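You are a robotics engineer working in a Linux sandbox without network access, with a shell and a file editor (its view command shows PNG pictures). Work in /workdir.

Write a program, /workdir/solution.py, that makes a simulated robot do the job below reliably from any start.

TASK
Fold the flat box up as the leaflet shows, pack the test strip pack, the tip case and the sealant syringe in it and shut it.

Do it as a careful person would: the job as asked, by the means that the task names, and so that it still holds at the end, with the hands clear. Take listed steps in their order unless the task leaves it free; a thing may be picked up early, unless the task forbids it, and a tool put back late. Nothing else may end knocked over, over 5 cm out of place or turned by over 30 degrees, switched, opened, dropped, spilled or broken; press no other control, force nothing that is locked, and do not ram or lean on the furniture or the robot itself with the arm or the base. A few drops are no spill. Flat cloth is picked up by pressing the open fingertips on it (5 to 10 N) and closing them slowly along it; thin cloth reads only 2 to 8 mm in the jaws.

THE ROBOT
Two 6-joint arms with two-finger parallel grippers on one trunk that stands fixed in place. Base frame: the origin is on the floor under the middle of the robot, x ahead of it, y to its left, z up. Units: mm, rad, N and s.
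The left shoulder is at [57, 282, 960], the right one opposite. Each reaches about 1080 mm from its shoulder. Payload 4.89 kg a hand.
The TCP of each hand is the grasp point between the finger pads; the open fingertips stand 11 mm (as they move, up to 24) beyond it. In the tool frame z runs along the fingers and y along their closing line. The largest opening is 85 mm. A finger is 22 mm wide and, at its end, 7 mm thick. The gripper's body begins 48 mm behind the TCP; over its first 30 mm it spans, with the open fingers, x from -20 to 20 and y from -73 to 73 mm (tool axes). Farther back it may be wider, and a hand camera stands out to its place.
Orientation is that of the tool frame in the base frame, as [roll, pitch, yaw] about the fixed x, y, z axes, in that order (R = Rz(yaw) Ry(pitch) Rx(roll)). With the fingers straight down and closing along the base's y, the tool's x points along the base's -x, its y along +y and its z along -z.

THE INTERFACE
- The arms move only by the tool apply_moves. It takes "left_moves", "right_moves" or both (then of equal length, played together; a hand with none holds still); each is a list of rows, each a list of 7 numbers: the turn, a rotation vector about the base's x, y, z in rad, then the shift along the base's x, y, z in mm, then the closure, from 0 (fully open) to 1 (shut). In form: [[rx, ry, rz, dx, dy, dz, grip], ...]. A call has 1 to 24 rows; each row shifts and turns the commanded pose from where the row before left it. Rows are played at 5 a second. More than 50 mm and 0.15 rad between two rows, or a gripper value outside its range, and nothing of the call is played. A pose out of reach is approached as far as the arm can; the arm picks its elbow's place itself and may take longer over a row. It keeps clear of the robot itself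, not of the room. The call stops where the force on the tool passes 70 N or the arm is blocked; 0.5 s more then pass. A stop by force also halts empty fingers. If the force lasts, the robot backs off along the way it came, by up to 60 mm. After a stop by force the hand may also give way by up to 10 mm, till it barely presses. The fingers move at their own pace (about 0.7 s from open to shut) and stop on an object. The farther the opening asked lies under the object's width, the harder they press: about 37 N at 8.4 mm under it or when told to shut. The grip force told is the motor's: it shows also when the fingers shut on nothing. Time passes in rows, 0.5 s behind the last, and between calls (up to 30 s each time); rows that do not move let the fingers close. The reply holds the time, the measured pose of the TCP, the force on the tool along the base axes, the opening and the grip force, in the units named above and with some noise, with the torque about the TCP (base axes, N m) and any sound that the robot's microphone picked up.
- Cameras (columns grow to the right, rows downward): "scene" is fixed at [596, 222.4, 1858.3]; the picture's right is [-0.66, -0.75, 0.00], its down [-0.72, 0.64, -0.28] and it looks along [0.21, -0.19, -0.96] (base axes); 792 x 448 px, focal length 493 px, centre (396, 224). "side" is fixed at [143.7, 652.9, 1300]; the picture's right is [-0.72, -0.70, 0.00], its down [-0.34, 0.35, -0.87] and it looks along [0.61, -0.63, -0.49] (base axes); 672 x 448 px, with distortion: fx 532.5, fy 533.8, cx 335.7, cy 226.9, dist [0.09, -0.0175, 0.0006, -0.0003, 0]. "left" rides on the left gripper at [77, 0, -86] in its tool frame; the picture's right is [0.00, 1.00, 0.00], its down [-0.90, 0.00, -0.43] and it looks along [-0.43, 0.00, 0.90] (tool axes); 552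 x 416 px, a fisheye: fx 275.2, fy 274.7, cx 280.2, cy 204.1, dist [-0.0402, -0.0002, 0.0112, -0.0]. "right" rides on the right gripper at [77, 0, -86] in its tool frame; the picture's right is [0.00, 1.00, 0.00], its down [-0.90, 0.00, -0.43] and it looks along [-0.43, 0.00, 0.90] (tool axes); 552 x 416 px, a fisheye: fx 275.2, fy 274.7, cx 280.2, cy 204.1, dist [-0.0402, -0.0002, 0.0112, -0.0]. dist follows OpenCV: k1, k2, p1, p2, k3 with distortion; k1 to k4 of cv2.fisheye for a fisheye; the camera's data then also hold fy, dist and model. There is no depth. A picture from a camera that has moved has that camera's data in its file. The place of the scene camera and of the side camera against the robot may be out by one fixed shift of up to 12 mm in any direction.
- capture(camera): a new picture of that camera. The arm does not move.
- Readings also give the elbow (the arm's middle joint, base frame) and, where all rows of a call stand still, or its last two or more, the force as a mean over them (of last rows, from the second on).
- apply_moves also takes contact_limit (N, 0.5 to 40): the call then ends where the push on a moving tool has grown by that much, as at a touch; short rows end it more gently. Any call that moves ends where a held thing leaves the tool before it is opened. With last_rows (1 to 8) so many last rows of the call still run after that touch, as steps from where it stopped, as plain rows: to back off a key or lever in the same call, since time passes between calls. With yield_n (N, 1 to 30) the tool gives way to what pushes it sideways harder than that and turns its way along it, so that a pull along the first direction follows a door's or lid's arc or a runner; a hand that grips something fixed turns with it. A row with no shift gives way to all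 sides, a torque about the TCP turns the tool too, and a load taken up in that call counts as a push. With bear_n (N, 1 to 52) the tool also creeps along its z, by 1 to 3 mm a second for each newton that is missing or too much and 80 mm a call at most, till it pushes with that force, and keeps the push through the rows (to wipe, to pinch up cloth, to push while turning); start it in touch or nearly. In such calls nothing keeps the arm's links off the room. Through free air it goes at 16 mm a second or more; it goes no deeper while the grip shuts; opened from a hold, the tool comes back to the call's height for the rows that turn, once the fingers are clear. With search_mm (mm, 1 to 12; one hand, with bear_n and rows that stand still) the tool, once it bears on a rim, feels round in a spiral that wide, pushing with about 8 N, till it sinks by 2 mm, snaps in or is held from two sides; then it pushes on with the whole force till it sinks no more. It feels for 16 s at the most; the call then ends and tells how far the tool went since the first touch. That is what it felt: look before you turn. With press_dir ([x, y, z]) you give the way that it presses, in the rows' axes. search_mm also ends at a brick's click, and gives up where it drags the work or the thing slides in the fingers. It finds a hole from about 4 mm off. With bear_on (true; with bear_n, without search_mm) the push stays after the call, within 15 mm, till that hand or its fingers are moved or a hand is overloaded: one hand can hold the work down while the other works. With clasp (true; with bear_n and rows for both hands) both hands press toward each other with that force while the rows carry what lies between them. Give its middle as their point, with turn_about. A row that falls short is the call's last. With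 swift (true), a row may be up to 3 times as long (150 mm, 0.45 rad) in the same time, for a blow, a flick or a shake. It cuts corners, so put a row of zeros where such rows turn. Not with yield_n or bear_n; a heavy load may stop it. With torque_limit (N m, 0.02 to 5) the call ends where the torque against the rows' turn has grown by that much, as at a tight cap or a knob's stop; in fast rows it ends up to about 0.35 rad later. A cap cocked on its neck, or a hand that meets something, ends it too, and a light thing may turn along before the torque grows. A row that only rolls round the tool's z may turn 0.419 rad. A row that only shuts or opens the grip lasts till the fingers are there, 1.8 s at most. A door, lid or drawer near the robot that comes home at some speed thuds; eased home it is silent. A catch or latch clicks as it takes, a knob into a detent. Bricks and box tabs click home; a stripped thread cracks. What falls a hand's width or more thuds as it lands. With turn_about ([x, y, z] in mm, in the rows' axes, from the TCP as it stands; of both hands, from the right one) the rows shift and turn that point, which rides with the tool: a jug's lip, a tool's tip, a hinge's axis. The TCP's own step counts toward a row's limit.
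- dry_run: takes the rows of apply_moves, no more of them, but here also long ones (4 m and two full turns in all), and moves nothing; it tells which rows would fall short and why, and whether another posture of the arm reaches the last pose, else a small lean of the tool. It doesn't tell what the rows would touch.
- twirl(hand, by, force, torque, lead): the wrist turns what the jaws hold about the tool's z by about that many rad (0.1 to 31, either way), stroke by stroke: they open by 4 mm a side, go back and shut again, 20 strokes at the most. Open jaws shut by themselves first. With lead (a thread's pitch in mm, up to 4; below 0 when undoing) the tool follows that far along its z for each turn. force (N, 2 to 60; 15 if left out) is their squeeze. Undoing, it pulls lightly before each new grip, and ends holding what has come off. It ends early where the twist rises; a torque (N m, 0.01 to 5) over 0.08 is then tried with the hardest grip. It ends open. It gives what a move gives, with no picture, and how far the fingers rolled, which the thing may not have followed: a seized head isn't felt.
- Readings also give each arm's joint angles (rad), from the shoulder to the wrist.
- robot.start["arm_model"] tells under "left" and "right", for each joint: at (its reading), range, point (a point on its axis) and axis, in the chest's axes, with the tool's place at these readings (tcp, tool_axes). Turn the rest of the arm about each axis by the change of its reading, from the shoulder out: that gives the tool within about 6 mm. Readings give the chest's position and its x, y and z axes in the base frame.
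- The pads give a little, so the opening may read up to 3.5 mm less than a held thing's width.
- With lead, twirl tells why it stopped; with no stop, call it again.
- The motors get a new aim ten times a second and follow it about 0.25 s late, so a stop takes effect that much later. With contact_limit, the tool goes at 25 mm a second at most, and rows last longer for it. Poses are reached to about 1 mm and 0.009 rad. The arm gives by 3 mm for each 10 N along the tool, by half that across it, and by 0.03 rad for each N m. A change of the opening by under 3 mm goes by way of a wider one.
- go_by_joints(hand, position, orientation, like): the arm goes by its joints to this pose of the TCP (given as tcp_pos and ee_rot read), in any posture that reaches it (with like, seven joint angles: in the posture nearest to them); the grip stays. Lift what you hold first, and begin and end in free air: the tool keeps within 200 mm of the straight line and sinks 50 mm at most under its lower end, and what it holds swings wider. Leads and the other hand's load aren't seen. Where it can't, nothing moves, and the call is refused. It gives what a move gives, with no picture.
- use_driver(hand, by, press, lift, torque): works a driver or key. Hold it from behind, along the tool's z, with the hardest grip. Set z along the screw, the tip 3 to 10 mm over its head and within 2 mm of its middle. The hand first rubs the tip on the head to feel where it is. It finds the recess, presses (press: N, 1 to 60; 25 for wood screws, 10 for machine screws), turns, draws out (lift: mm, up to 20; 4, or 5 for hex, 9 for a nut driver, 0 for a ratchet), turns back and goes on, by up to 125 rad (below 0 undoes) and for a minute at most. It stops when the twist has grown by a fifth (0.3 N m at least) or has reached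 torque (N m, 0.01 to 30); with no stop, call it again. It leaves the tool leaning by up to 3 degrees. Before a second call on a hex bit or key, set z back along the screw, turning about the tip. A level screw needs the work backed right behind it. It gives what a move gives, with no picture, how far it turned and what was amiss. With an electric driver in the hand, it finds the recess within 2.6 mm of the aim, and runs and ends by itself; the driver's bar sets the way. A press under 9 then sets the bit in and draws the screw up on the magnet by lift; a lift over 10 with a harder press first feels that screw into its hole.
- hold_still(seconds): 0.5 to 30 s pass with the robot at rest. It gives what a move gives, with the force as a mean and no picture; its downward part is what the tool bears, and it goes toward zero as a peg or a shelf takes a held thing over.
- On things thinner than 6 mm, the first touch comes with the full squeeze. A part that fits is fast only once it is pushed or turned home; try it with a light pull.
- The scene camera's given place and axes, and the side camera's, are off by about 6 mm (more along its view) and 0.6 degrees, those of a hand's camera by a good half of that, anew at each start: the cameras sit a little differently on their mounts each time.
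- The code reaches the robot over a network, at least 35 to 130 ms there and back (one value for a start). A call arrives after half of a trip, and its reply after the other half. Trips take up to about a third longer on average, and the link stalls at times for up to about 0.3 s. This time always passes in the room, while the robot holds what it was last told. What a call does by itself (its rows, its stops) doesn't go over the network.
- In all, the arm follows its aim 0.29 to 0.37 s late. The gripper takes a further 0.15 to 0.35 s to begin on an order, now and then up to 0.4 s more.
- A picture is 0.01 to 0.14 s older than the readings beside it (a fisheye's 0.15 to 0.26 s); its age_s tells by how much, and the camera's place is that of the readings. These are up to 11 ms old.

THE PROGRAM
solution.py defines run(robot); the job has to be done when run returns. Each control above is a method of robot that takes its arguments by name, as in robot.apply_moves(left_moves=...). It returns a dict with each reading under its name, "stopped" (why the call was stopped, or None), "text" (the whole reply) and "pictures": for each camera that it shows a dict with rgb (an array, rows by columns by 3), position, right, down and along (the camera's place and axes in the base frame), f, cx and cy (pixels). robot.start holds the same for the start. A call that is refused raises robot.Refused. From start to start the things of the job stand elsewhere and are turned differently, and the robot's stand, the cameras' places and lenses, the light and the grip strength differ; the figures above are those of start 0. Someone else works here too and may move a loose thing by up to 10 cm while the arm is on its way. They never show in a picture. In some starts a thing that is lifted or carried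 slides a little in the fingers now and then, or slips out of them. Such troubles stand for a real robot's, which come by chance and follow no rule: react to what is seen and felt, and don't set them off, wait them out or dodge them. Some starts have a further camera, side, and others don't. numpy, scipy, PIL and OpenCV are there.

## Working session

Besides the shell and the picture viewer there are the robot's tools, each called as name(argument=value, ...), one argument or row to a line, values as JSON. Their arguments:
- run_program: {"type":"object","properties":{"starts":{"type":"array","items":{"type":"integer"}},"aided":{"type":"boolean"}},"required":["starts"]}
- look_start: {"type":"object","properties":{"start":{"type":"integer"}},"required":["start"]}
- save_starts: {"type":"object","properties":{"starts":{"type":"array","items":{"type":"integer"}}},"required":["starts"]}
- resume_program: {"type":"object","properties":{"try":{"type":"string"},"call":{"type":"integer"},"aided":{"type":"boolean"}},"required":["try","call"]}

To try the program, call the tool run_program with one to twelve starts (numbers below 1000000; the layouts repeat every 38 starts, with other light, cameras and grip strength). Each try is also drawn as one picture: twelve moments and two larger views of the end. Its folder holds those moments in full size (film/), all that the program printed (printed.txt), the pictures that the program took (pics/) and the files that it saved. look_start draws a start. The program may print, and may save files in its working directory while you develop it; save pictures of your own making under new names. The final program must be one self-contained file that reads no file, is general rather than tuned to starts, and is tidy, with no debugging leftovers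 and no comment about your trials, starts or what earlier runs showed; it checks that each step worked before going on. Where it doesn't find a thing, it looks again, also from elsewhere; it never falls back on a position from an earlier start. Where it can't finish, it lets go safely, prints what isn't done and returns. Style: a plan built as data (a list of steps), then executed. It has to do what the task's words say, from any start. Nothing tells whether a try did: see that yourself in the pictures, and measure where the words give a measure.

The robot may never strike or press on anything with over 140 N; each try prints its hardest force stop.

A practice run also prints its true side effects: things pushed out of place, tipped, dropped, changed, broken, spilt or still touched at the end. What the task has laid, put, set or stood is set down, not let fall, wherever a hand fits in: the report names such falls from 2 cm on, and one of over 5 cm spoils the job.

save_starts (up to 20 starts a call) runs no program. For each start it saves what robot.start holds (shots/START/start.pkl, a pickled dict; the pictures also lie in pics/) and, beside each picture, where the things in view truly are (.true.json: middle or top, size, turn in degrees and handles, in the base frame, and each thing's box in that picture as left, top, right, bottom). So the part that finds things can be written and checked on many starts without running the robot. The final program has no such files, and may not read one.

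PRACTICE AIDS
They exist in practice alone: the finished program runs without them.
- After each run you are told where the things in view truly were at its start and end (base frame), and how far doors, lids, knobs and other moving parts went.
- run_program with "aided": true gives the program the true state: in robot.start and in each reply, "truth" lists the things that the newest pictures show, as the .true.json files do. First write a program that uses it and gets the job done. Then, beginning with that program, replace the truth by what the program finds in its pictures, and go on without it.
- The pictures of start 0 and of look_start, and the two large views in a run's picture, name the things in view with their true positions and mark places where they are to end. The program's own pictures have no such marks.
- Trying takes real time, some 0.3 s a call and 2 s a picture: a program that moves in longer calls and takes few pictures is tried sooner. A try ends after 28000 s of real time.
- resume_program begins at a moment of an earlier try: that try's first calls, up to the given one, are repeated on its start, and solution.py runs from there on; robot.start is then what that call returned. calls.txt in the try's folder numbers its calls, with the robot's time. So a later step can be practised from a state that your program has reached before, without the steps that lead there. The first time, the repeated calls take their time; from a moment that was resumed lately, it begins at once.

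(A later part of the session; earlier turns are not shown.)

```bash
cd /workdir; for s in 46 42 73; do W=75 dev/st 044_start$s 5 ' (r|l) -?[0-9],-(1[0-9][0-9]|20[0-9]),(-?[0-3]|1[5-9]|[2-8][0-9]) ' | head -13; done; W=110 dev/rg 044_start49 351 374
```

```text
== 044_start46
#217 533s r -0,-204,0 F -0,-2,4 w0 
#218 535s r -0,-203,-0 F 0,-9,2 w0 
#219 538s r -0,-201,18 F 2,-8,1 w0 IW=5 WT=6 FW=5 
#220 544s r -1,-168,66 F 0,-0,0 w0 IW=0 WT=0 FW=0 
#221 548s r -1,-163,71 F 0,1,-0 w0 
#227 565s r -0,-134,89 F 0,-0,-0 w0 
#230 575s r -0,-207,89 F -0,-0,-1 w0 
#254 630s r -0,-203,-0 F 2,-4,1 w0 
#255 631s r -0,-203,-0 F -1,-8,2 w0 
#256 633s r -0,-203,-0 F 0,-10,2 w0 
#257 636s r 0,-200,19 F -0,-11,2 w0 IW=7 WT=7 FW=4 
#258 642s r -1,-167,66 F -0,1,1 w0 IW=0 WT=0 FW=1 
== 044_start42
#196 480s l -1,-204,0 F -2,-3,3 w0 
#197 482s l -1,-203,0 F -3,-9,-0 w0 
#198 484s l -1,-203,0 F 0,-10,2 w0 
#199 487s l -0,-200,19 F -2,-13,2 w0 box=(568,133,741,-180,0) IW=7 WT=8 FW=
#200 493s l -0,-168,66 F 0,0,-0 w0 IW=0 WT=0 FW=0 
#201 497s l -0,-162,71 F -0,-0,-0 w0 
#234 579s l -1,-204,-0 F -1,-5,2 w0 
#235 580s l -0,-203,-0 F -2,-10,0 w0 box=(567,132,741,-180,0) 
#236 584s l -0,-200,20 F -0,-11,1 w0 IW=7 WT=8 FW=4 
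#237 589s l 0,-167,67 F 0,0,-1 w0 IW=0 WT=0 FW=0 
#238 594s l -1,-162,71 F 0,0,0 w0 
#270 673s l -0,-204,-0 F 1,-3,2 w0 
== 044_start73
#224 552s r 0,-205,0 F 1,-4,3 w0 
#225 553s r -0,-204,-0 F -0,-14,3 w0 
#226 557s r -0,-201,19 F -1,-11,2 w0 IW=7 WT=7 FW=4 
#227 562s r -0,-167,65 F -1,0,1 w0 box=(718,-81,741,-3,0) IW=0 WT=0 FW=0 
#228 566s r -1,-162,71 F -0,-0,-0 w0 box=(718,-82,741,-3,0) 
#233 582s r -0,-133,89 F -0,-1,1 w0 
#236 593s r -0,-205,88 F 0,-1,-0 w0 
#258 646s r -0,-205,0 F 2,-6,2 w0 
#259 648s r -0,-204,-0 F 1,-10,1 w0 
#260 652s r -1,-202,19 F 4,-7,1 w0 IW=5 WT=5 FW=6 
#261 657s r -2,-168,65 F -0,-0,0 w0 IW=0 WT=0 FW=0 
#262 661s r -3,-163,71 F -0,-0,0 w0 
#351 cap right 
FIT#351 666.1 -22.4 -1.0 q0.66  true (663, -21, 741, 0, 0)
#352 852s r -114,-52,99 F -1,-0,-0 w56 
#353 856s r -114,-53,24 F 0,1,0 w56 
#354 858s r -114,-50,24 F -0,0,-0 w56 
#355 859s r -116,-50,24 F -1,0,1 w56 
#356 861s r -83,-48,24 F -3,1,1 w56 LS=75 
#357 864s r -98,-50,24 F -1,-1,-1 w11 LS=84 
#358 866s r -97,-50,25 F 0,-3,0 w3 LS=89 
#359 868s l -4,73,14 F 0,0,-1 w85 box=(663,-21,742,0,0) 
#360 870s l -3,73,100 F -0,-0,-0 w85 
#361 874s l 47,89,100 F 1,1,0 w85 
#362 876s l 47,90,79 F -1,-1,1 w85 box=(663,-21,741,0,0) 
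#363 878s l 45,87,78 F -1,-0,-0 w85 
#364 879s l 44,87,79 F -1,0,0 w85 
#365 881s l 43,88,67 F 0,-1,-0 w85 
#366 883s l 31,87,65 F -0,1,-1 w85 
#367 885s l 18,85,61 F -1,-1,0 w85 box=(663,-21,742,0,0) 
#368 888s l 8,87,53 F -0,-0,-1 w85 
#369 890s l -2,87,45 F 1,-0,2 w85 box=(662,-20,742,0,0) 
#370 892s l -2,87,42 F -1,-1,5 w86 box=(662,-20,741,0,0) LS=91 
#371 894s r -97,-49,24 F 0,-1,0 w30 
#372 895s r -98,-50,109 F 0,0,-1 w30 
#373 898s r -102,-150,108 F -0,-1,-0 w30 
#374 900s r -2,-205,108 F 1,-0,0 w0 
```

```bash
cd /workdir && W=100 dev/rg 044_start49 243 258; dev/st 044_start49 1 FIT;  W=130 dev/st 044_start46 11 'syringe=|PRINT|cap' | head -12
```

```text
#243 574s r 159,-21,5 F 1,1,-0 w0 
#244 577s r 155,-22,2 F 13,-0,1 w0 box=(667,-21,741,0,0) RS=6 
#245 582s r 139,-21,31 F 1,0,0 w0 
#246 584s r 139,-21,31 F -0,-1,-0 w0 
#247 586s r 160,-22,6 F -1,1,-0 w0 
#248 588s r 155,-22,2 F 16,1,1 w0 box=(667,-22,741,-1,0) RS=8 
#249 594s r 139,-21,31 F 0,1,0 w0 box=(666,-22,741,-1,0) 
#250 595s r 139,-21,31 F -0,0,-1 w0 
#251 597s r 161,-21,5 F -0,0,0 w0 
#252 603s r 102,-21,40 F 0,0,-0 w0 
#253 605s r 102,-21,40 F -0,0,1 w0 box=(667,-22,741,-1,0) 
#254 607s r 157,-22,28 F -0,-1,-1 w0 
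#255 608s r 160,-22,99 F 1,-0,0 w0 
#256 610s r 143,-139,101 F -0,1,-1 w0 
#257 612s l -6,71,3 F -0,0,1 w85 box=(665,-21,741,-1,0) !! stopped in row 6 (left hand): the held th
#258 613s l -6,71,3 F -0,0,0 w85 
== 044_start49
FIT#54 732.6 67.9 21.5 q0.99  true (732, 67, 741, 22, 0)
FIT#74 711.3 -22.9 7.1 q1.00  true (711, -24, 742, 8, 0)
FIT#96 691.5 -20.7 2.7 q1.00  true (690, -22, 742, 3, 0)
FIT#117 675.1 -21.6 0.3 q0.99  true (674, -23, 741, 1, 0)
== 044_start46
#627 cap right 
#629 1598s r 37,-510,5 F 0,1,1 w40 syringe=(665,-543,750,-1,0) 
PRINT pack the sealant syringe: the sealant syringe is not between the fingers
#642 cap right 
#645 cap right 
#648 1640s r -37,-453,6 F -0,-0,1 w20 syringe=(663,-543,750,-1,0) 
#649 1642s r -37,-453,6 F -0,1,-0 w20 syringe=(663,-544,750,0,0) 
#650 1643s r -37,-453,71 F 1,0,-1 w20 syringe=(663,-543,815,0,0) 
#651 1647s r -20,-40,72 F 0,-0,0 w20 syringe=(680,-128,816,90,0) 
#652 1650s r -20,-41,9 F -0,0,1 w20 syringe=(680,-129,753,90,0) !! stopped in row 5 (right hand): the force on the tool changed by
#658 cap right 
```

```bash
cd /workdir && wc -l src/*.py && cat src/00_head.py src/10_motion.py src/15_box.py
```

```text
    7 src/00_head.py
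  220 src/10_motion.py
   72 src/15_box.py
  242 src/20_vision.py
  261 src/30_job.py
  287 src/40_fold.py
   43 src/50_plan.py
 1132 total
import re
from typing import NamedTuple

import cv2
import numpy as np
from scipy.spatial.transform import Rotation

TABLE = 740.0
OPEN = 85.0
REACH = 912.0
UP = np.array([0.0, 0.0, 1.0])


class Trouble(Exception):
    """A step did not go as it should."""


def sin(degrees):
    return np.sin(np.radians(degrees))


def cos(degrees):
    return np.cos(np.radians(degrees))


def turn(axis, degrees):
    return Rotation.from_euler(axis, degrees, degrees=True).as_matrix()


def tool(yaw=0.0, lean_x=0.0, lean_y=0.0):
    """Fingers down, closing along y at yaw 0; the wrist leans toward +x and +y by the given angles."""
    return turn("y", lean_x) @ turn("x", -lean_y) @ turn("z", yaw) @ np.diag([-1.0, 1.0, -1.0])


def tip_beyond_tcp(width):
    """The fingers swing on links, so their ends stand farther out the more they are shut."""
    return 24.0 - 0.935 * (56.94 - np.sqrt(57.15 ** 2 - (width / 2 - 4.9) ** 2))


def rows_played(stopped, sent):
    told = re.search(r"row (\d+)", stopped or "")
    return min(int(told.group(1)), sent) if told else sent


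class Frame:
    """A frame on the table; with mirror -1 its y axis is reversed."""

    def __init__(self, x=0.0, y=0.0, yaw=0.0, mirror=1):
        self.x, self.y, self.yaw, self.mirror = x, y, yaw, mirror
        self.origin = np.array([x, y, TABLE])
        self.axes = turn("z", yaw) @ np.diag([1.0, mirror, 1.0])

    def world(self, points):
        return np.asarray(points, float) @ self.axes.T + self.origin

    def local(self, points):
        return (np.asarray(points, float) - self.origin) @ self.axes

    def world_rot(self, rot):
        return self.axes @ rot @ np.diag([1.0, self.mirror, 1.0])


ROOM = Frame()


class Hand:
    """One arm, steered by the point midway between the ends of its fingers."""

    def __init__(self, rig, name):
        self.rig, self.name = rig, name
        self.side = 1 if name == "left" else -1
        self.width, self.carrying = OPEN, False
        self.resync()

    def read(self, key):
        return np.array(self.rig.reply[f"{self.name}_{key}"], float)

    def measured_rot(self):
        return Rotation.from_euler("xyz", self.read("ee_rot")).as_matrix()

    def measured_tip(self):
        return self.read("tcp_pos") + self.measured_rot()[:, 2] * tip_beyond_tcp(self.width)

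    def resync(self):
        self.tip, self.rot = self.measured_tip(), self.measured_rot()

    def force(self, frame=ROOM):
        return self.read("ft_force") @ frame.axes

    def stretch(self, points):
        """How far out the arm has to reach for these points of the table."""
        return np.linalg.norm(np.asarray(points)[..., :2] - (60.0, 420.0 * self.side), axis=-1)

    def still(self, count):
        return [[0.0] * 6 + [1.0 - self.width / OPEN]] * count

    def send(self, rows, **options):
        self.rig.reply = self.rig.robot.apply_moves(**{f"{self.name}_moves": rows}, **options)
        self.rig.clicks += self.rig.reply["text"].count("click")
        return self.rig.reply["stopped"]

    def wait(self, rows=3):
        self.send(self.still(rows))

    def rows_to(self, tip, rot, width, step):
        """Rows that carry the commanded pose straight to the given one."""
        swing = Rotation.from_matrix(rot @ self.rot.T).as_rotvec()
        count = int(max(1, np.ceil(np.linalg.norm(tip - self.tip) / step),
                        np.ceil(np.linalg.norm(swing) / min(0.12, step / 80))))
        rows = []
        before = self.tip - self.rot[:, 2] * tip_beyond_tcp(self.width)
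        for part in np.arange(1, count + 1) / count:
            opening = self.width + part * (width - self.width)
            along = Rotation.from_rotvec(swing * part).apply(self.rot[:, 2])
            tcp = self.tip + part * (tip - self.tip) - along * tip_beyond_tcp(opening)
            rows.append([float(v) for v in (*swing / count, *tcp - before, np.clip(1 - opening / OPEN, 0, 1))])
            before = tcp
        self.tip, self.rot, self.width = tip, rot, float(width)
        return rows

    def move(self, frame, points, rot=None, width=None, step=30.0, settle=2, **options):
        """Go through the points; rot and width are one value or one for each point.

        Returns whether a contact_limit ended the move; any other stop is Trouble.
        """
        points = np.reshape(points, (-1, 3))
        rots = [self.rot] if rot is None else [frame.world_rot(r) for r in np.reshape(rot, (-1, 3, 3))]
        rots = np.broadcast_to(rots, (len(points), 3, 3))
        widths = np.broadcast_to(self.width if width is None else width, len(points))
        goals = list(zip(frame.world(points), rots, widths))
        for _ in range(5):
            rows, owners = [], []
            for number, (point, to_rot, to_width) in enumerate(goals):
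                rows += self.rows_to(point, to_rot.copy(), to_width, step)
                owners += [number] * (len(rows) - len(owners))
            stopped, row = self.play(rows + self.still(settle), **options)
            if not stopped:
                return False
            if "contact_limit" in options and "as much as was asked" in stopped:
                return True
            if "left the tool" not in stopped or self.carrying:
                break
            goals = goals[owners[min(row, len(owners) - 1)]:]
        raise Trouble(f"the {self.name} arm {stopped}")

    def play(self, rows, **options):
        """Send any number of rows; returns why and in which row they were stopped."""
        for first in range(0, len(rows), 24):
            chunk = rows[first:first + 24]
            stopped = self.send(chunk, **options)
            if stopped:
                row = rows_played(stopped, len(chunk)) - 1
                self.width = OPEN * (1 - chunk[row][6])
                self.wait()
                self.resync()
                return stopped, first + row
        return None, len(rows)

    def true_up(self):
        """In free air: take out what the arm is off from where it should be."""
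        for _ in range(2):
            shift = self.tip - self.measured_tip()
            swing = Rotation.from_matrix(self.rot @ self.measured_rot().T).as_rotvec()
            if np.linalg.norm(shift) < 0.9 and np.linalg.norm(swing) < 0.012:
                break
            self.send([[*map(float, swing), *map(float, shift), 1.0 - self.width / OPEN]] + self.still(2))

    def grip(self, width):
        """Set the opening while the wrist stands still; returns the opening that results."""
        self.tip = self.tip + self.rot[:, 2] * (tip_beyond_tcp(width) - tip_beyond_tcp(self.width))
        self.width = float(width)
        self.wait(4)
        return float(self.read("grip_width"))

    def hop(self, frame, point, rot=None, width=None, via=(), height=100.0, exact=True):
        """Up, across and gently down to a point."""
        x, y, z = frame.local(self.tip)
        height = max(height, point[2])
        if z < height - 1:
            self.move(frame, (x, y, height), settle=0)
        rot = tool() if rot is None else rot
        if self.rot[0, 0] + frame.world_rot(rot)[0, 0] > -0.5 and self.rot[1, 0] * frame.world_rot(rot)[1, 0] < 0:
            self.move(ROOM, ROOM.local(self.tip), tool(), settle=0)
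        self.move(frame, [(*p[:2], height) for p in (*via, point)], rot, width, step=40)
        if point[2] < height and self.move(frame, point, step=25, contact_limit=12):
            raise Trouble(f"something is in the way of the {self.name} hand")
        if exact:
            self.true_up()

    def press(self, force, rows=6):
        """Bear down on what lies under the fingers and keep the push."""
        push = {"bear_n": force, "bear_on": True, "press_dir": [0, 0, -1]}
        self.send(self.still(rows), **push)
        for _ in range(2):
            drift = self.force() * [1, 1, 0]
            if np.linalg.norm(drift) < 2.5:
                break
            self.send([[0.0, 0.0, 0.0, *map(float, drift / 3), 1 - self.width / OPEN]] + self.still(4), **push)
        self.tip = self.measured_tip()

    def lift_off(self, shift=(0, 0, 30)):
        self.move(ROOM, ROOM.local(self.tip) + shift, step=5, settle=3)
        self.tip = self.measured_tip()


class Rig:
    def __init__(self, robot):
        self.robot, self.reply, self.clicks = robot, robot.start, 0
        self.left, self.right = self.hands = Hand(self, "left"), Hand(self, "right")

    def move_both(self, frames, poses):
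        """Keep each hand at its (hand, point, turn) in a frame that moves on from row to row."""
        frames = frames + frames[-1:] * 3
        while frames:
            self.reply = self.robot.apply_moves(**{
                f"{hand.name}_moves": [hand.rows_to(frame.world(point), frame.world_rot(rot), hand.width, 50)[0]
                                       for frame in frames[:24]] for hand, point, rot in poses})
            stopped = self.reply["stopped"]
            if stopped:
                for hand in self.hands:
                    hand.wait()
                    hand.resync()
                if "left the tool" not in stopped:
                    raise Trouble(f"the arms {stopped}")
            frames = frames[rows_played(stopped, 24):]


SIDE_X, EAR_Y, WALL_Y, FLAP_Y = 96.5, 88.2, 91.5, 315.6
WALL_HEIGHT, LID_LENGTH = 51.0, 173.1
SIGNS = {"near": -1, "far": 1}


class Panel:
    """A panel of the flat box. In the box's frame x leads away from the robot and y toward the lid."""

    def __init__(self, parent, crease, outward, outline):
        self.parent = parent
        self.crease, self.outward = np.array([*crease, 0.0]), np.array([*outward, 0.0])
        corners = np.array([(*corner, 1.5) for corner in outline])
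        self.length = float(((corners - self.crease) @ self.outward).max())
        self.rim = np.vstack([np.linspace(a, b, 1 + int(np.linalg.norm(b - a) / 5), endpoint=False)
                              for a, b in zip(corners, np.roll(corners, -1, axis=0))])

    def tip(self, out, height, aside=0.0):
        """Where the shut fingertip is when its leading edge is at (out, height) from the crease."""
        return self.crease + self.outward * (out + 7.0) + UP * height + [0.0, aside, 0.0]


def cut_blank():
    def both(half):
        return half + [(-x, y) for x, y in reversed(half)]

    panels = {
        "floor": Panel(None, (0, 0), (0, 1), both([(96.5, -91.5), (96.5, 91.5)])),
        "front wall": Panel("floor", (0, -91.5), (0, -1), both([(97.5, -91.5), (97.5, -142.6)])),
        "wall top": Panel("front wall", (0, -142.6), (0, -1), both([(95, -142.6), (95, -149.5)])),
        "inner wall": Panel("wall top", (0, -149.5), (0, -1), both(
            [(94, -149.5), (91, -199.5), (70, -199.5), (69, -202.5), (38, -202.5), (37, -199.5)])),
        "back wall": Panel("floor", (0, 91.5), (0, 1), both([(97.5, 91.5), (97.5, 142.5)])),
        "lid": Panel("back wall", (0, 142.5), (0, 1), both([(92, 142.5), (92, 315.6)])),
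        "flap": Panel("lid", (0, 315.6), (0, 1), both([(86.5, 315.6), (75, 358.5)])),
    }
    for side, sign in SIGNS.items():
        def put(name, parent, crease, outward, outline):
            panels[f"{side} {name}"] = Panel(parent, *(np.multiply(part, (sign, 1)) for part in (crease, outward, outline)))

        ear = [(99.7, 88.2), (145.7, 88.2), (145.7, 128)]
        put("side", "floor", (96.5, -20), (1, 0), [(96.5, -88.2), (147.7, -88.2), (147.7, 88.2), (96.5, 88.2)])
        put("back ear", f"{side} side", (126, 88.2), (0, 1), ear + [(136, 146.5), (99.7, 146.5)])
        put("front ear", f"{side} side", (118, -88.2), (0, -1), np.multiply(ear + [(136, 148.2), (99.7, 148.2)], (1, -1)))
        put("wing", "lid", (92, 240), (1, 0), [(92, 149), (112, 156), (127, 173), (135, 196), (135, 292), (92, 308)])
    return panels


PANELS = cut_blank()


def folded(angles):
    """The rim and the face's normal of each panel, with the creases folded up by the given angles."""
    placed, shape = {None: (np.eye(3), np.zeros(3))}, {}
    for name, panel in PANELS.items():
        rot, shift = placed[panel.parent]
        pivot = panel.crease + UP * 1.5
        bend = cv2.Rodrigues(np.cross(panel.outward, UP) * np.radians(angles.get(name, 0.0)))[0]
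        rot, shift = placed[name] = rot @ bend, shift + rot @ (pivot - bend @ pivot)
        shape[name] = panel.rim @ rot.T + shift, rot[:, 2]
    return shape


def crease_point(angle, along, outside=0.0):
    """(outward, height) of a point on a panel that is folded up by angle, seen from its crease."""
    return np.array([along * cos(angle) + outside * sin(angle), 1.5 + along * sin(angle) - outside * cos(angle)])


def lid_point(wall, lid, along, outside=1.5):
    """(y, z) of a point of the lid, with the back wall and the lid folded up by these angles."""
    return crease_point(wall, WALL_HEIGHT) + crease_point(wall + lid, along, outside) + [WALL_Y, -1.5]
```

```bash
cd /workdir && cat src/40_fold.py src/50_plan.py
```

```text
class Fold(NamedTuple):
    """How a panel is folded: pushed up to swing degrees, it springs back to rest; under least it is folded again."""
    name: str
    swing: float
    rest: float
    least: float
    force: float
    via: tuple
    aside: float = 0.0
    lap: float = 14.0


FRONT = Panel(None, (0, -WALL_Y), (0, -1), [(0, -199.5)])
BACK = Panel(None, (0, WALL_Y), (0, 1), [(0, FLAP_Y + 1)])


def push_edge(hand, box, panel, force):
    """Slide the fingertip over the table against a flat panel's edge; returns how far from the crease it aims."""
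    reach = panel.length - force / 2.5
    hand.move(box, [panel.tip(panel.length + 5, -2), panel.tip(panel.length - 3, -2), panel.tip(reach, -0.8)], step=3, settle=3)
    for _ in range(3):
        missing = force - hand.force(box) @ panel.outward
        if missing < 1.0:
            break
        reach -= min(3.0, missing / 2)
        hand.move(box, panel.tip(reach, -0.8), step=2, settle=3)
    return reach


def lift_edge(panel, reach, top):
    """The fingertip's way up with a panel's edge that clings to it: slow at first, for it holds by friction."""
    angles = np.cumsum(np.linspace(0.8, 8.0, 60)) * np.degrees(1 / panel.length)
    return [panel.tip((reach - min(1.0, a / 8)) * cos(a), (panel.length - 2) * sin(a) - 1) for a in angles[angles < top + 2]]


def loosen(hand, box, panel, force):
    """Lift a flat panel so far that it stays ajar."""
    for attempt in range(3):
        hand.move(box, lift_edge(panel, push_edge(hand, box, panel, force + 1.5 * attempt), 40), step=10, settle=8)
        lifted = hand.force(box) @ panel.outward > 1.5
        hand.move(box, [panel.tip(panel.length + 4, height) for height in (panel.length * sin(40) - 6, 4)], step=10, settle=0)
        if lifted:
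            return


def fold(hand, box, how, now, toward):
    """Push one panel round its crease and keep it there until the crease has set."""
    panel = PANELS[how.name]
    rot = tool(90 * toward * abs(panel.outward[0]))
    hand.hop(box, panel.tip(panel.length + 6, 9), rot, 0, [how.via])
    if now < 12:
        loosen(hand, box, panel, how.force)
    swing = how.swing + (8 if now > how.least - 12 else 0)
    arc = [crease_point(a, panel.length, 1.5) - [0, how.lap] for a in np.arange(15, 91, 7.5)]
    arc += [crease_point(a, panel.length - how.lap, 1.5) for a in np.linspace(90, swing, 2 + int(swing - 90) // 10)[1:]]
    arc = [panel.tip(out, max(height, 0.5), how.aside) for out, height in arc]
    hand.move(box, [panel.tip(panel.length + 4, 4, how.aside)] + arc, step=9, settle=20)
    hand.move(box, arc[-3:3:-2] + [panel.tip(panel.length + 2, panel.length * 0.55, how.aside)], step=20, settle=0)
    hand.hop(box, (*how.via, 100), rot, exact=False)


def fold_up(bench, worker, hold_y, hold_force, look_y, folds):
    """One hand holds the box down while the other folds panels, until all of them stand as they should."""
    hand, holder, toward = (bench.front, bench.rear, 1) if worker == "front" else (bench.rear, bench.front, -1)
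    for _ in range(4):
        due = [how for how in folds if bench.angles[how.name] < how.least]
        if not due:
            return
        bench.hold(holder, hold_y, hold_force)
        for how in due:
            fold(hand, bench.box, how, bench.angles[how.name], toward)
            bench.angles[how.name] = how.rest
        holder.lift_off()
        bench.park(holder)
        bench.inspect(hand, look_y, [how.name for how in folds])
    raise Trouble("a panel does not stay up")


def under_edge(panel, angle, lean, lap, reach=None):
    """Tip and turn of a finger that leans outward under a panel's edge and reaches by lap beyond it."""
    out, height = crease_point(angle, reach or panel.length, 1.5)
    lap = min(lap, (height - 14 * sin(lean) - 1) / cos(lean))
    tip = panel.tip(out + 7 * (cos(lean) - 1) - lap * sin(lean), height - 7 * sin(lean) - lap * cos(lean))
    return tip, tool(lean_y=lean * panel.outward[1])


def heave(hand, box, panel, first, laps):
    """Raise a long panel that stands ajar by more than the first angle to upright."""
    way = [under_edge(panel, a, np.interp(a, (30, 75), (20, 0)), np.interp(a, (50, 90), laps)) for a in range(first, 91, 3)]
    hand.hop(box, way[0][0] + panel.outward * panel.length * 0.16, way[0][1], 0, height=panel.length)
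    hand.move(box, *zip(*way), step=8, settle=0)


def raise_front(bench):
    """Lift the front wall off the table, get a finger under it and push it upright until its crease has set."""
    def rise():
        return bench.angles["front wall"] + bench.angles["wall top"] / 2

    hand = bench.front
    for _ in range(4):
        bench.hold(bench.rear, 90, 35)
        if rise() < 5:
            hand.hop(bench.box, FRONT.tip(FRONT.length + 6, 9), width=0)
            reach = push_edge(hand, bench.box, FRONT, 10)
            hand.move(bench.box, lift_edge(FRONT, reach, 9), step=10, settle=0)
            way = [under_edge(FRONT, a, np.interp(a, (10, 22), (0, 35)), np.interp(a, (18, 36), (1.5, 10)),
                              np.interp(a, (18, 30), (reach - 1, FRONT.length))) for a in range(12, 52, 2)]
            hand.move(bench.box, *zip(*way), step=5, settle=15)
            hand.move(bench.box, FRONT.tip(FRONT.length + 20, 65), step=10, settle=0)
        heave(hand, bench.box, FRONT, 9, (14, 16))
        hand.move(bench.box, FRONT.tip(-14, 88), step=5, settle=20)
        hand.move(bench.box, FRONT.tip(FRONT.length, 88), step=15, settle=0)
        bench.rear.lift_off()
        bench.park(bench.rear)
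        bench.angles.update({"front wall": 36, "wall top": 26})
        bench.inspect(hand, -20, ["front wall", "wall top"])
        if rise() > 36:
            return
    raise Trouble("the front wall does not come off the table")


def pinch(hand, box, panel, aside, height, rot):
    """Draw a half-raised panel upright with one finger and shut the other on it."""
    def point(out):
        return panel.tip(out - 7, height, aside)

    hand.hop(box, point(19), rot, 56.0)
    hand.move(box, point(-14.5), step=6, settle=0)
    hand.move(box, [point(out) for out in np.linspace(-14.5, 0, 8)], width=np.linspace(56, 10, 8), settle=1)
    hand.move(box, point(0), width=0, settle=4)
    if hand.read("grip_width") < 1.2:
        raise Trouble("a panel is not between the fingers")


def pin_sides(bench):
    """The front hand holds the near side upright; the rear hand draws up the far one and bears on both back ears."""
    def tip(angle):
        along, inward, finger = (41.8, 53.9, 42.5) if angle < 62 else (45.1, 47.7, 49.5)
        out, height = crease_point(angle, along, -inward)
        return np.array([SIDE_X + out - finger, EAR_Y, height - 2.0])

    bench.hold(bench.rear, 70, 35)
    box, rest = bench.box, bench.angles["far side"]
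    pinch(bench.front, box, PANELS["near side"], -30, 24, tool(90))
    bench.rear.lift_off()
    bench.rear.hop(box, tip(rest) + UP * 12, tool(-90), OPEN, via=[(40, 250)])
    for angle in np.linspace(rest, 90, 5):
        bench.rear.move(box, tip(angle), step=3)
    bench.rear.press(9)
    if not 38 < box.local(bench.rear.tip)[2] < 53:
        raise Trouble("the rear hand does not rest on the back ears")
    bench.front.move(ROOM, ROOM.local(bench.front.tip), width=30, settle=3)


def squeeze_wall(hand, box):
    """Squeeze the inner wall against the front wall, rocking the hand so that the tabs ride over the floor."""
    hand.move(box, (0, -79, 14), width=36, step=2)
    for _ in range(4):
        hand.move(box, (0, -80, 14), tool(lean_y=10), 28, step=3)
        for lean in (10, 5, 0, -4, 0):
            hand.move(box, (0, -86 + lean / 4, 14), tool(lean_y=lean), 0, step=3, settle=4)
        if hand.read("grip_width") < 11.5:
            hand.wait(15)
            break
    hand.move(box, (0, -86, 15), width=30, settle=4)


def roll_front(bench):
    """With the sides held upright: raise the front wall, roll it over the ears and press its tabs into the slots."""
    def tip(roof, width):
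        top = min(90.0, 0.72 * (roof - 90))
        along, corner = (36.0, 7.0) if roof <= 180 else (29.0, 0.0)
        out, height = crease_point(91, 51.1) + crease_point(91 + top, 6.9) + crease_point(roof, along, 1.5) - [0, 3.0]
        return np.array([0.0, -WALL_Y - out - corner - width / 2, height])

    pin_sides(bench)
    hand, box, clicks = bench.front, bench.box, bench.rig.clicks
    hand.hop(box, (-100, -150, 108), tool(45), exact=False)
    heave(hand, box, FRONT, 30, (12, 17))
    hand.move(box, [tip(roof, 0) for roof in range(105, 166, 15)], step=1.5)
    for width in (12, 24, 36, 48):
        hand.move(box, tip(165, width), width=width, step=3, settle=1)
    hand.move(box, [tip(roof, 48) for roof in (180, 190, 200, 210)], step=4)
    hand.move(box, (0, -84.5, 15), step=3)
    for _ in range(4):
        squeeze_wall(hand, box)
        hand.hop(box, (0, -87, 64), width=0, height=75)
        hand.move(box, (0, -87, 55), step=2)
        hand.press(35, rows=22)
        hand.lift_off()
        if bench.rig.clicks >= clicks + 2:
            break
        hand.hop(box, (0, -85, 15), width=36, height=80)
    bench.rear.lift_off()
    bench.park(bench.rear)
    bench.angles.update(TRAY)
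    bench.inspect(hand, 0, ["near side", "far side", "front wall"])
    if bench.rig.clicks < clicks + 2 or min(bench.angles[name] for name in TRAY) < 80:
        raise Trouble("the tabs are not in their slots")


def raise_back(bench):
    """Lift the lid off the table by its flap, then push the back wall upright until its crease has set."""
    def grasp(angle):
        slant = 4 + 0.72 * angle
        return (0.0, *lid_point(angle, 0, LID_LENGTH + 1, 0) + 16 * np.array([-sin(slant), cos(slant)])), tool(lean_y=-slant)

    hand, box = bench.rear, bench.box
    bench.park(hand)
    bench.front.hop(box, (0, -50, 9), tool(90), 0)
    bench.front.move(box, (0, -50, 2.5), step=3)
    bench.front.press(25)
    if bench.angles["back wall"] < 9:
        pinch(hand, box, PANELS["flap"], 0, 18, tool(lean_y=-4))
        hand.move(box, *zip(*map(grasp, range(0, 63, 2))), step=10, settle=18)
        hand.move(box, *zip(*map(grasp, (50, 40, 30))), step=15)
        hand.move(box, grasp(30)[0], width=60.0, settle=3)
        hand.move(ROOM, ROOM.local(hand.tip - hand.rot[:, 2] * 50), step=15, settle=0)
    heave(hand, box, BACK, 9, (26, 26))
    hand.move(box, lid_tip(12, 146), step=8, settle=10)
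    hand.move(box, [(0, 190, 185), (0, 330, 185)], step=12, settle=0)
    bench.park(hand)
    bench.front.lift_off()
    bench.angles["back wall"] = 30
    bench.inspect(bench.front, 0, ["back wall"])
    if bench.angles["back wall"] < 18:
        raise Trouble("the back wall has not come up")


def lid_tip(lid, along):
    y, z = lid_point(90, lid, along)
    return np.array([0.0, y + 7.0, z])


def astride(gap, width=OPEN, behind=0.0):
    """Tip and turn of a hand with one finger behind the back wall and the other on the lid, which is gap degrees ajar."""
    heel = np.array([WALL_Y + 0.5 + behind, 30.0])
    toe = min((lid_point(90, 90 - gap, along) for along in np.arange(40, 110, 0.25)),
              key=lambda point: abs(np.linalg.norm(heel - point) - OPEN - 7))
    line = (heel - toe) / np.linalg.norm(heel - toe)
    return (0.0, *toe + line * (7 + width / 2)), tool(lean_y=np.degrees(np.arcsin(-line[1])))


def shut(bench):
    """The rear hand brings the lid down with its wings inside; the front hand tucks in the flap and presses the lid home."""
    def nail(y, z):
        return np.array([0.0, y - 11 * cos(30), z - 11 * sin(30)])

    def on_flap(droop):
        return nail(*lid_point(90, 66, LID_LENGTH, 0) + crease_point(180 + droop, 30, 1.5) - [0, 1.5])

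    front, rear = bench.front, bench.rear
    bench.park(rear)
    bench.inspect(front, 0, ["back wall"])
    box = bench.box
    front.hop(box, (0, -95, 68), tool(90, 0, -30), 0)
    front.move(box, (0, -95, 54), step=3)
    front.press(15)
    heave(rear, box, BACK, 9, (26, 26))
    for lid, along in ((15, 146), (30, 146), (42, 130), (52, 100)):
        rear.move(box, lid_tip(lid, along), tool(lean_y=10), step=8)
    for width in (0, 20, 40, 60, OPEN):
        rear.move(box, *astride(32, width, 10), width=width, step=5, settle=1)
    rear.move(box, *astride(32), step=3)
    front.send([[0, 0, 0, *map(float, box.axes @ (0, -4, 4)), 1.0]] * 3 + front.still(2))
    front.tip = front.measured_tip()
    front.move(box, [(0, -150, 70), (0, -160, 140)], step=12)
    front.true_up()
    rear.move(box, *astride(22), step=4)
    front.move(box, [on_flap(droop) for droop in (-30, 0, 20, 35, 50, 65)] + [nail(-75, 90)], step=4)
    for gap, y, z in ((19, -75, 81), (15, -75, 72), (11, -77, 66)):
        front.move(box, nail(y, z), step=4, settle=0)
        rear.move(box, *astride(gap), step=4, settle=0)
    front.move(box, [nail(-105, 68), nail(-105, 115), nail(-45, 115)], step=12, settle=0)
    front.move(box, nail(-45, 64), step=4, settle=20)
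    rear.move(box, [box.local(rear.tip) + shift for shift in ((0, 8, 5), (0, 40, 110))], step=6)
    front.move(box, nail(-45, 100), step=6)
    bench.park(front)
    bench.angles.update({"back wall": 88, "lid": 92, "flap": 86})
    views = [bench.look(rear, box, (40, 0, 200)), bench.look(rear, box, (0, 110, 120), tool(-90, 0, 45))]
    bench.park(rear)
    bench.measure(views)
    bench.angles["lid"] = search_angle(views, bench.box, bench.angles, "lid")
    if bench.angles["lid"] < 89:
        raise Trouble("the lid is not shut")


BACK_EARS = [Fold(f"{side} back ear", 157, 89, 82, 8, (126 * sign, 200)) for side, sign in SIGNS.items()]
FRONT_EARS = [Fold(f"{side} front ear", 157, 89, 82, 8, (118 * sign, -170)) for side, sign in SIGNS.items()]
SIDES = [Fold(f"{side} side", 97, 51, 42, 12, (140 * sign, -140)) for side, sign in SIGNS.items()]
WINGS = [Fold(f"{side} wing", 165, 90, 85, 11, (140 * sign, 330), 38, 12) for side, sign in SIGNS.items()]
FLAP = [Fold("flap", 92, 55, 42, 12, (0, 375))]

PLAN = [
    ("find the flat box and the things", survey),
    ("make room for folding", make_room),
    ("fold up the back ears", fold_up, "rear", -60, 35, 0, BACK_EARS),
    ("fold up the front ears", fold_up, "front", 70, 35, 0, FRONT_EARS),
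    ("fold up the sides", fold_up, "front", 70, 35, 0, SIDES),
    ("fold up the front wall", raise_front),
    ("roll the front wall over into its slots", roll_front),
    ("fold up the lid's wings and flap", fold_up, "rear", 150, 45, 250, WINGS + FLAP),
    ("fold up the back wall", raise_back),
    ("pack the test strip pack", pack, STRIPS, -26, 54),
    ("pack the tip case", pack, CASE, 47, 3),
    ("pack the sealant syringe", pack, SYRINGE, -20, -40),
    ("shut the lid", shut),
]
TRIES = 3


def attempt(bench, title, action, *arguments):
    """Carry out one step of the plan, letting go and starting it anew where it fails."""
    for _ in range(TRIES):
        try:
            action(bench, *arguments)
            return True
        except (Trouble, bench.rig.robot.Refused) as trouble:
            print(f"{title}: {trouble}")
            bench.let_go()
    return False


def run(robot):
    bench = Bench(robot)
    for number, step in enumerate(PLAN):
        if not attempt(bench, *step):
            print("Not done:", "; ".join(title for title, *_ in PLAN[number:]))
            return
    print("The box is folded, packed and shut.")
```

```bash
cd /workdir && cat src/30_job.py
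```

```text
INSET = 121.0
TRAY = {"front wall": 90, "wall top": 86, "inner wall": 94, "near side": 89, "far side": 89}


class Bench:
    """The robot at the table, with what it has seen of the box and the things."""

    def __init__(self, robot):
        self.rig = Rig(robot)
        self.cameras = {name: Camera() for name in ("left", "right", "scene")}
        self.edge = self.box = self.site = self.front = self.rear = None
        self.angles = dict.fromkeys(PANELS, 0.0)
        self.places = {}

    def view(self, camera):
        return View(self.rig.robot.capture(camera=camera)["pictures"][camera], self.cameras[camera])

    def look(self, hand, frame, point, rot=None):
        hand.hop(frame, point, rot, OPEN, exact=False)
        return self.view(hand.name)

    def park(self, hand):
        point = (self.edge + 150 if self.edge else 680, 430 * hand.side, 240)
        if np.linalg.norm(ROOM.world(point) - hand.tip) > 10:
            hand.hop(ROOM, point, width=OPEN, exact=False)

    def overview(self):
        for hand in self.rig.hands:
            self.park(hand)
        return [self.view(hand.name) for hand in self.rig.hands]

    def let_go(self):
        """Put down what is carried, open the hands and take them away."""
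        for hand in self.rig.hands:
            hand.wait()
            hand.resync()
            if hand.carrying and hand.read("grip_width") > 10:
                hand.move(ROOM, ROOM.local(hand.tip) * [1, 1, 0], contact_limit=4)
            hand.carrying = False
            if hand.read("finger_force") > 8 and 1.5 < hand.read("grip_width") < OPEN - 25:
                hand.grip(float(hand.read("grip_width")) + 25)
            hand.lift_off()
        for hand in self.rig.hands:
            self.park(hand)

    def measure(self, views, creases=()):
        """Take the box's pose and the angles of these creases from the views; search for it if it was moved."""
        guess = self.box
        for _ in range(3):
            angles = dict(self.angles)
            for crease in creases:
                angles[crease] = search_angle(views, guess, angles, crease)
            box, angles, share = fit_box(views, guess, angles, creases)
            if share > 0.6:
                self.box, self.angles = box, angles
                return
            guess = search_box(views, guess, self.angles, self.box.yaw + np.arange(-48, 49, 4))
        raise Trouble("the box does not look as it should")

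    def inspect(self, hand, y, creases=()):
        """Look down on the box from two sides."""
        toward = 1 if hand is self.front else -1
        self.measure([self.look(hand, self.box, (0, y + 45 * toward, 200), tool(90 * toward)),
                      self.look(hand, self.box, (40, y, 200))], creases)

    def other(self, hand):
        return self.rig.right if hand is self.rig.left else self.rig.left

    def hold(self, hand, y, force):
        """One hand holds the box down with both fingertips; the other looks whether it has kept its place."""
        box = self.box
        self.park(self.other(hand))
        hand.hop(box, (0, y, 9), width=OPEN)
        hand.move(box, (0, y, 2.5), step=3)
        hand.press(force)
        self.measure([self.look(self.other(hand), box, (40, y + (230 if hand is self.front else -230), 200))])
        if np.linalg.norm(self.box.origin - box.origin) > 8 or abs(self.box.yaw - box.yaw) > 2.5:
            raise Trouble("the box has been moved")
        self.box = box

    def hand_for(self, place):
        return self.rig.left if place.y > self.box.world((0, 60, 0))[1] else self.rig.right

    def search(self, thing, views=()):
        """Find a thing in the given views, or else by looking from one place after another."""
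        def all_views():
            yield views or self.overview()
            for hand in self.rig.hands:
                for y, yaw in ((560, 0), (300, 60), (30, -60)):
                    yield [self.look(hand, ROOM, (self.edge + 220, y * hand.side, 240), tool(yaw * hand.side))]
                self.park(hand)
            yield [self.view("scene")]

        for batch in all_views():
            sightings = [sighting for sighting in (thing.spot(view, self.edge) for view in batch) if sighting]
            if sightings:
                self.places[thing] = min(sightings, key=lambda sighting: sighting[0])[1]
                return
        raise Trouble(f"the {thing.name} is not to be seen")


def survey(bench):
    """Find the table's edge, the flat box and the things, and learn from the box how the hand cameras sit."""
    rig, wide = bench.rig, bench.overview()
    box = search_box(wide + [bench.view("scene")], Frame(*GRID.mean(axis=(0, 1))), {}, range(0, 360, 5))
    mirror = 1 if cos(box.yaw) > 0 else -1
    box = fit_box(wide, Frame(box.x, box.y, (box.yaw + 90) % 180 - 90, mirror), {})[0]
    close = []
    for hand in rig.hands:
        middle = Frame(min(box.x, 760), np.clip(box.world((0, 70, 0))[1], -100, 100), 0, hand.side)
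        close += [bench.look(hand, middle, point, tool(yaw)) for point, yaw in
                  (((0, 70, 140), -80), ((0, -10, 140), 70), ((30, 40, 240), 0))]
        bench.park(hand)
    bench.box, _, share = fit_box(close, box, {}, mounts=[bench.cameras[hand.name].mount for hand in rig.hands],
                                  reaches=(18, 12, 7, 4, 3, 3))
    if share < 0.7:
        raise Trouble("the flat box is not clearly seen")
    bench.front, bench.rear = (rig.right, rig.left) if mirror > 0 else (rig.left, rig.right)
    bench.edge = find_table_edge(wide + close, bench.box)
    for thing in THINGS:
        bench.search(thing, wide)


def between(first, last, part):
    return Frame(*(a + part * (b - a) for a, b in ((first.x, last.x), (first.y, last.y), (first.yaw, last.yaw))), last.mirror)


def room_round(box, site):
    """A plan of how far each place is outside the room that the box needs on its way to the site and there."""
    def distance(frames):
        taken = paint(GRID.shape[:2], [to_cells(frame.world(panel.rim)) for frame in frames for panel in PANELS.values()])
        return cv2.distanceTransform((taken == 0).astype(np.uint8), cv2.DIST_L2, 5) * CELL

    return np.minimum(distance([between(box, site, part) for part in np.linspace(0, 1, 9)]) - 10, distance([site]) - 38)


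def choose_site(bench):
    """Near the table's edge, where both arms reach their panels and the fewest things are in the way."""
    def cost(site):
        stretch = max(bench.front.stretch(site.world([(161, -20, 0), (0, 150, 0)])).max(),
                      bench.rear.stretch(site.world([(126, 50, 0), (170, 150, 0)])).max())
        room = room_round(bench.box, site)
        in_way = sum(sample(room, to_cells(thing.footprint(place))).min() < 0 for thing, place in bench.places.items())
        return 100 * max(0, stretch - REACH) + 300 * in_way + abs(site.y - bench.box.y)

    mirror = bench.box.mirror
    return min((Frame(bench.edge + INSET, y * mirror, 0, mirror) for y in range(-150, -10, 10)), key=cost)


def free_spot(bench, thing, room):
    """The nearest bare piece of table, on the thing's side, that is clear of the box and of the other things."""
    place, hand = bench.places[thing], bench.hand_for(bench.places[thing])
    view = bench.look(hand, ROOM, (bench.edge + 200, 430 * hand.side, 280))
    pixels = view.from_above(0.0)
    bare = ((np.abs(sample(view.warm, pixels)) < 0.13) & (np.abs(sample(view.green, pixels)) < 0.1)
            & (sample(view.light, pixels) < 0.45) & (sample(view.free, pixels) > 0.99) & (GRID[..., 0] > bench.edge + 25))
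    bare = cv2.medianBlur(bare.astype(np.uint8), 3)
    for other, at in sorted(bench.places.items(), key=lambda entry: entry[0] is not thing):
        outline = cv2.convexHull(to_cells(other.footprint(at)).astype(np.int32))
        cv2.fillConvexPoly(bare, outline, int(other is thing))
        cv2.polylines(bare, [outline], True, int(other is thing), 9 if other is thing else 1)
    clear = np.minimum(cv2.distanceTransform(bare, cv2.DIST_L2, 5) * CELL - 35, room - 15)
    spots = [Frame(bench.edge + x, y * hand.side) for x in range(100, 340, 15) for y in range(200, 660, 15)]
    return min((spot for spot in spots if hand.stretch(spot.origin) < REACH), key=lambda spot: (
        np.linalg.norm(spot.origin - place.origin) - 30 * min(0, sample(clear, to_cells(thing.footprint(spot))).min())))


def make_room(bench):
    """Set aside what lies in the way and slide the flat box to where both hands can work on it."""
    bench.site = choose_site(bench)
    room = room_round(bench.box, bench.site)
    for thing in THINGS:
        if sample(room, to_cells(thing.footprint(bench.places[thing]))).min() < 0:
            spot = free_spot(bench, thing, room)
            hand = pick_up(bench, thing)
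            set_down(hand, spot, 0.0, height=40)
            bench.places[thing] = spot
            bench.park(hand)
    slide_to_site(bench)


def slide_to_site(bench):
    """The hands set their fingers astride two opposite corners of the flat box and slide it over the table."""
    def corners(sign):
        return [(bench.front, np.array([82.2 * sign, -193.3, -1]), tool(-46.7 * sign)),
                (bench.rear, np.array([-70.0 * sign, 352.0, -1]), tool(-52.5 * sign))]

    for _ in range(4):
        bench.measure([bench.look(bench.front, bench.box, (10, 20, 200))])
        box, site = bench.box, bench.site
        if np.abs(site.local(box.origin) / (6, 12, 1)).max() < 1 and abs(box.yaw) < 2:
            return
        cage = min(map(corners, (-1, 1)), key=lambda both: max(hand.stretch(box.world(point)) for hand, point, _ in both))
        for hand, point, rot in cage:
            hand.hop(box, point + UP * 10, rot, 70)
            hand.move(box, point, step=3)
        for hand, point, _ in cage:
            hand.move(box, [point] * 4, width=[60, 53, 48, 45], settle=3)
        length = max(np.linalg.norm(site.world(point) - box.world(point)) for _, point, _ in cage)
        bench.rig.move_both([between(box, site, part) for part in np.linspace(0, 1, 3 + int(length / 6))], cage)
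        bench.box = site
        for hand, point, _ in cage:
            hand.move(site, [point + UP, point + UP * 10], width=70, step=3)
        bench.park(bench.rear)
    raise Trouble("the flat box does not slide into place")


def pick_up(bench, thing):
    """Look at a thing from close above until it lies under the hand, then grasp it. Returns the hand."""
    for _ in range(6):
        place = bench.places[thing]
        place = Frame(place.x, place.y, (place.yaw + 90) % 180 - 90)
        hand = bench.hand_for(place)
        bench.park(bench.other(hand))
        rot = place.axes.T @ tool(place.yaw, -max(0.0, hand.stretch(place.origin) - REACH) / 5)
        hand.hop(place, (0, 0, 90), rot, OPEN, height=max(90, ROOM.local(hand.tip)[2]))
        sighting = thing.spot(bench.view(hand.name), bench.edge)
        if not sighting:
            bench.search(thing)
            continue
        seen = bench.places[thing] = sighting[1]
        if np.linalg.norm(seen.origin - place.origin) < 5 and abs(sin(seen.yaw - place.yaw)) < 0.08:
            break
    else:
        raise Trouble(f"the {thing.name} is not where it was seen")
    hand.move(place, (0, 0, 60), width=thing.width + 20)
    if hand.move(place, (0, 0, 5), contact_limit=6) and place.local(hand.tip)[2] > 11:
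        raise Trouble(f"the fingers do not get down beside the {thing.name}")
    hand.move(place, (0, 0, 5.5), width=thing.width)
    if not 10 < hand.grip(0.0) < thing.width + 5:
        raise Trouble(f"the {thing.name} is not between the fingers")
    hand.carrying = True
    return hand


def set_down(hand, place, floor, height, via=()):
    """Carry what the hand holds to a place, lower it until it touches and let go."""
    held = float(hand.read("grip_width"))
    short = tip_beyond_tcp(0.0) - tip_beyond_tcp(held)
    hand.hop(place, (0, 0, height), via=[place.local(point) for point in via], height=height)
    if abs(hand.read("grip_width") - held) > 5:
        raise Trouble("a thing slipped out of the fingers")
    hand.move(place, (0, 0, floor + 2 - short), contact_limit=4)
    hand.carrying = False
    hand.grip(held + 10)
    hand.move(ROOM, ROOM.local(hand.tip) + UP * 70, step=15, settle=0)


def pack(bench, thing, x, y):
    """Lay a thing into the box; one from beyond the lid goes round the lid's far side."""
    hand = pick_up(bench, thing)
    start = bench.box.local(hand.tip)[1]
    via = bench.box.world([(170, start, 0), (170, 150, 0)]) if start > 150 else ()
    set_down(hand, Frame(*bench.box.world((x, y, 0))[:2], bench.box.yaw), 3.0, 110 if len(via) else 72, via)
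    view = bench.look(hand, bench.box, (30, 0, 200))
    bench.measure([view], ["back wall"])
    bench.search(thing, [view])
    if np.abs(bench.box.local(thing.footprint(bench.places[thing])) / (95, 88, 1)).max() > 1:
        raise Trouble(f"the {thing.name} does not lie in the box")
```

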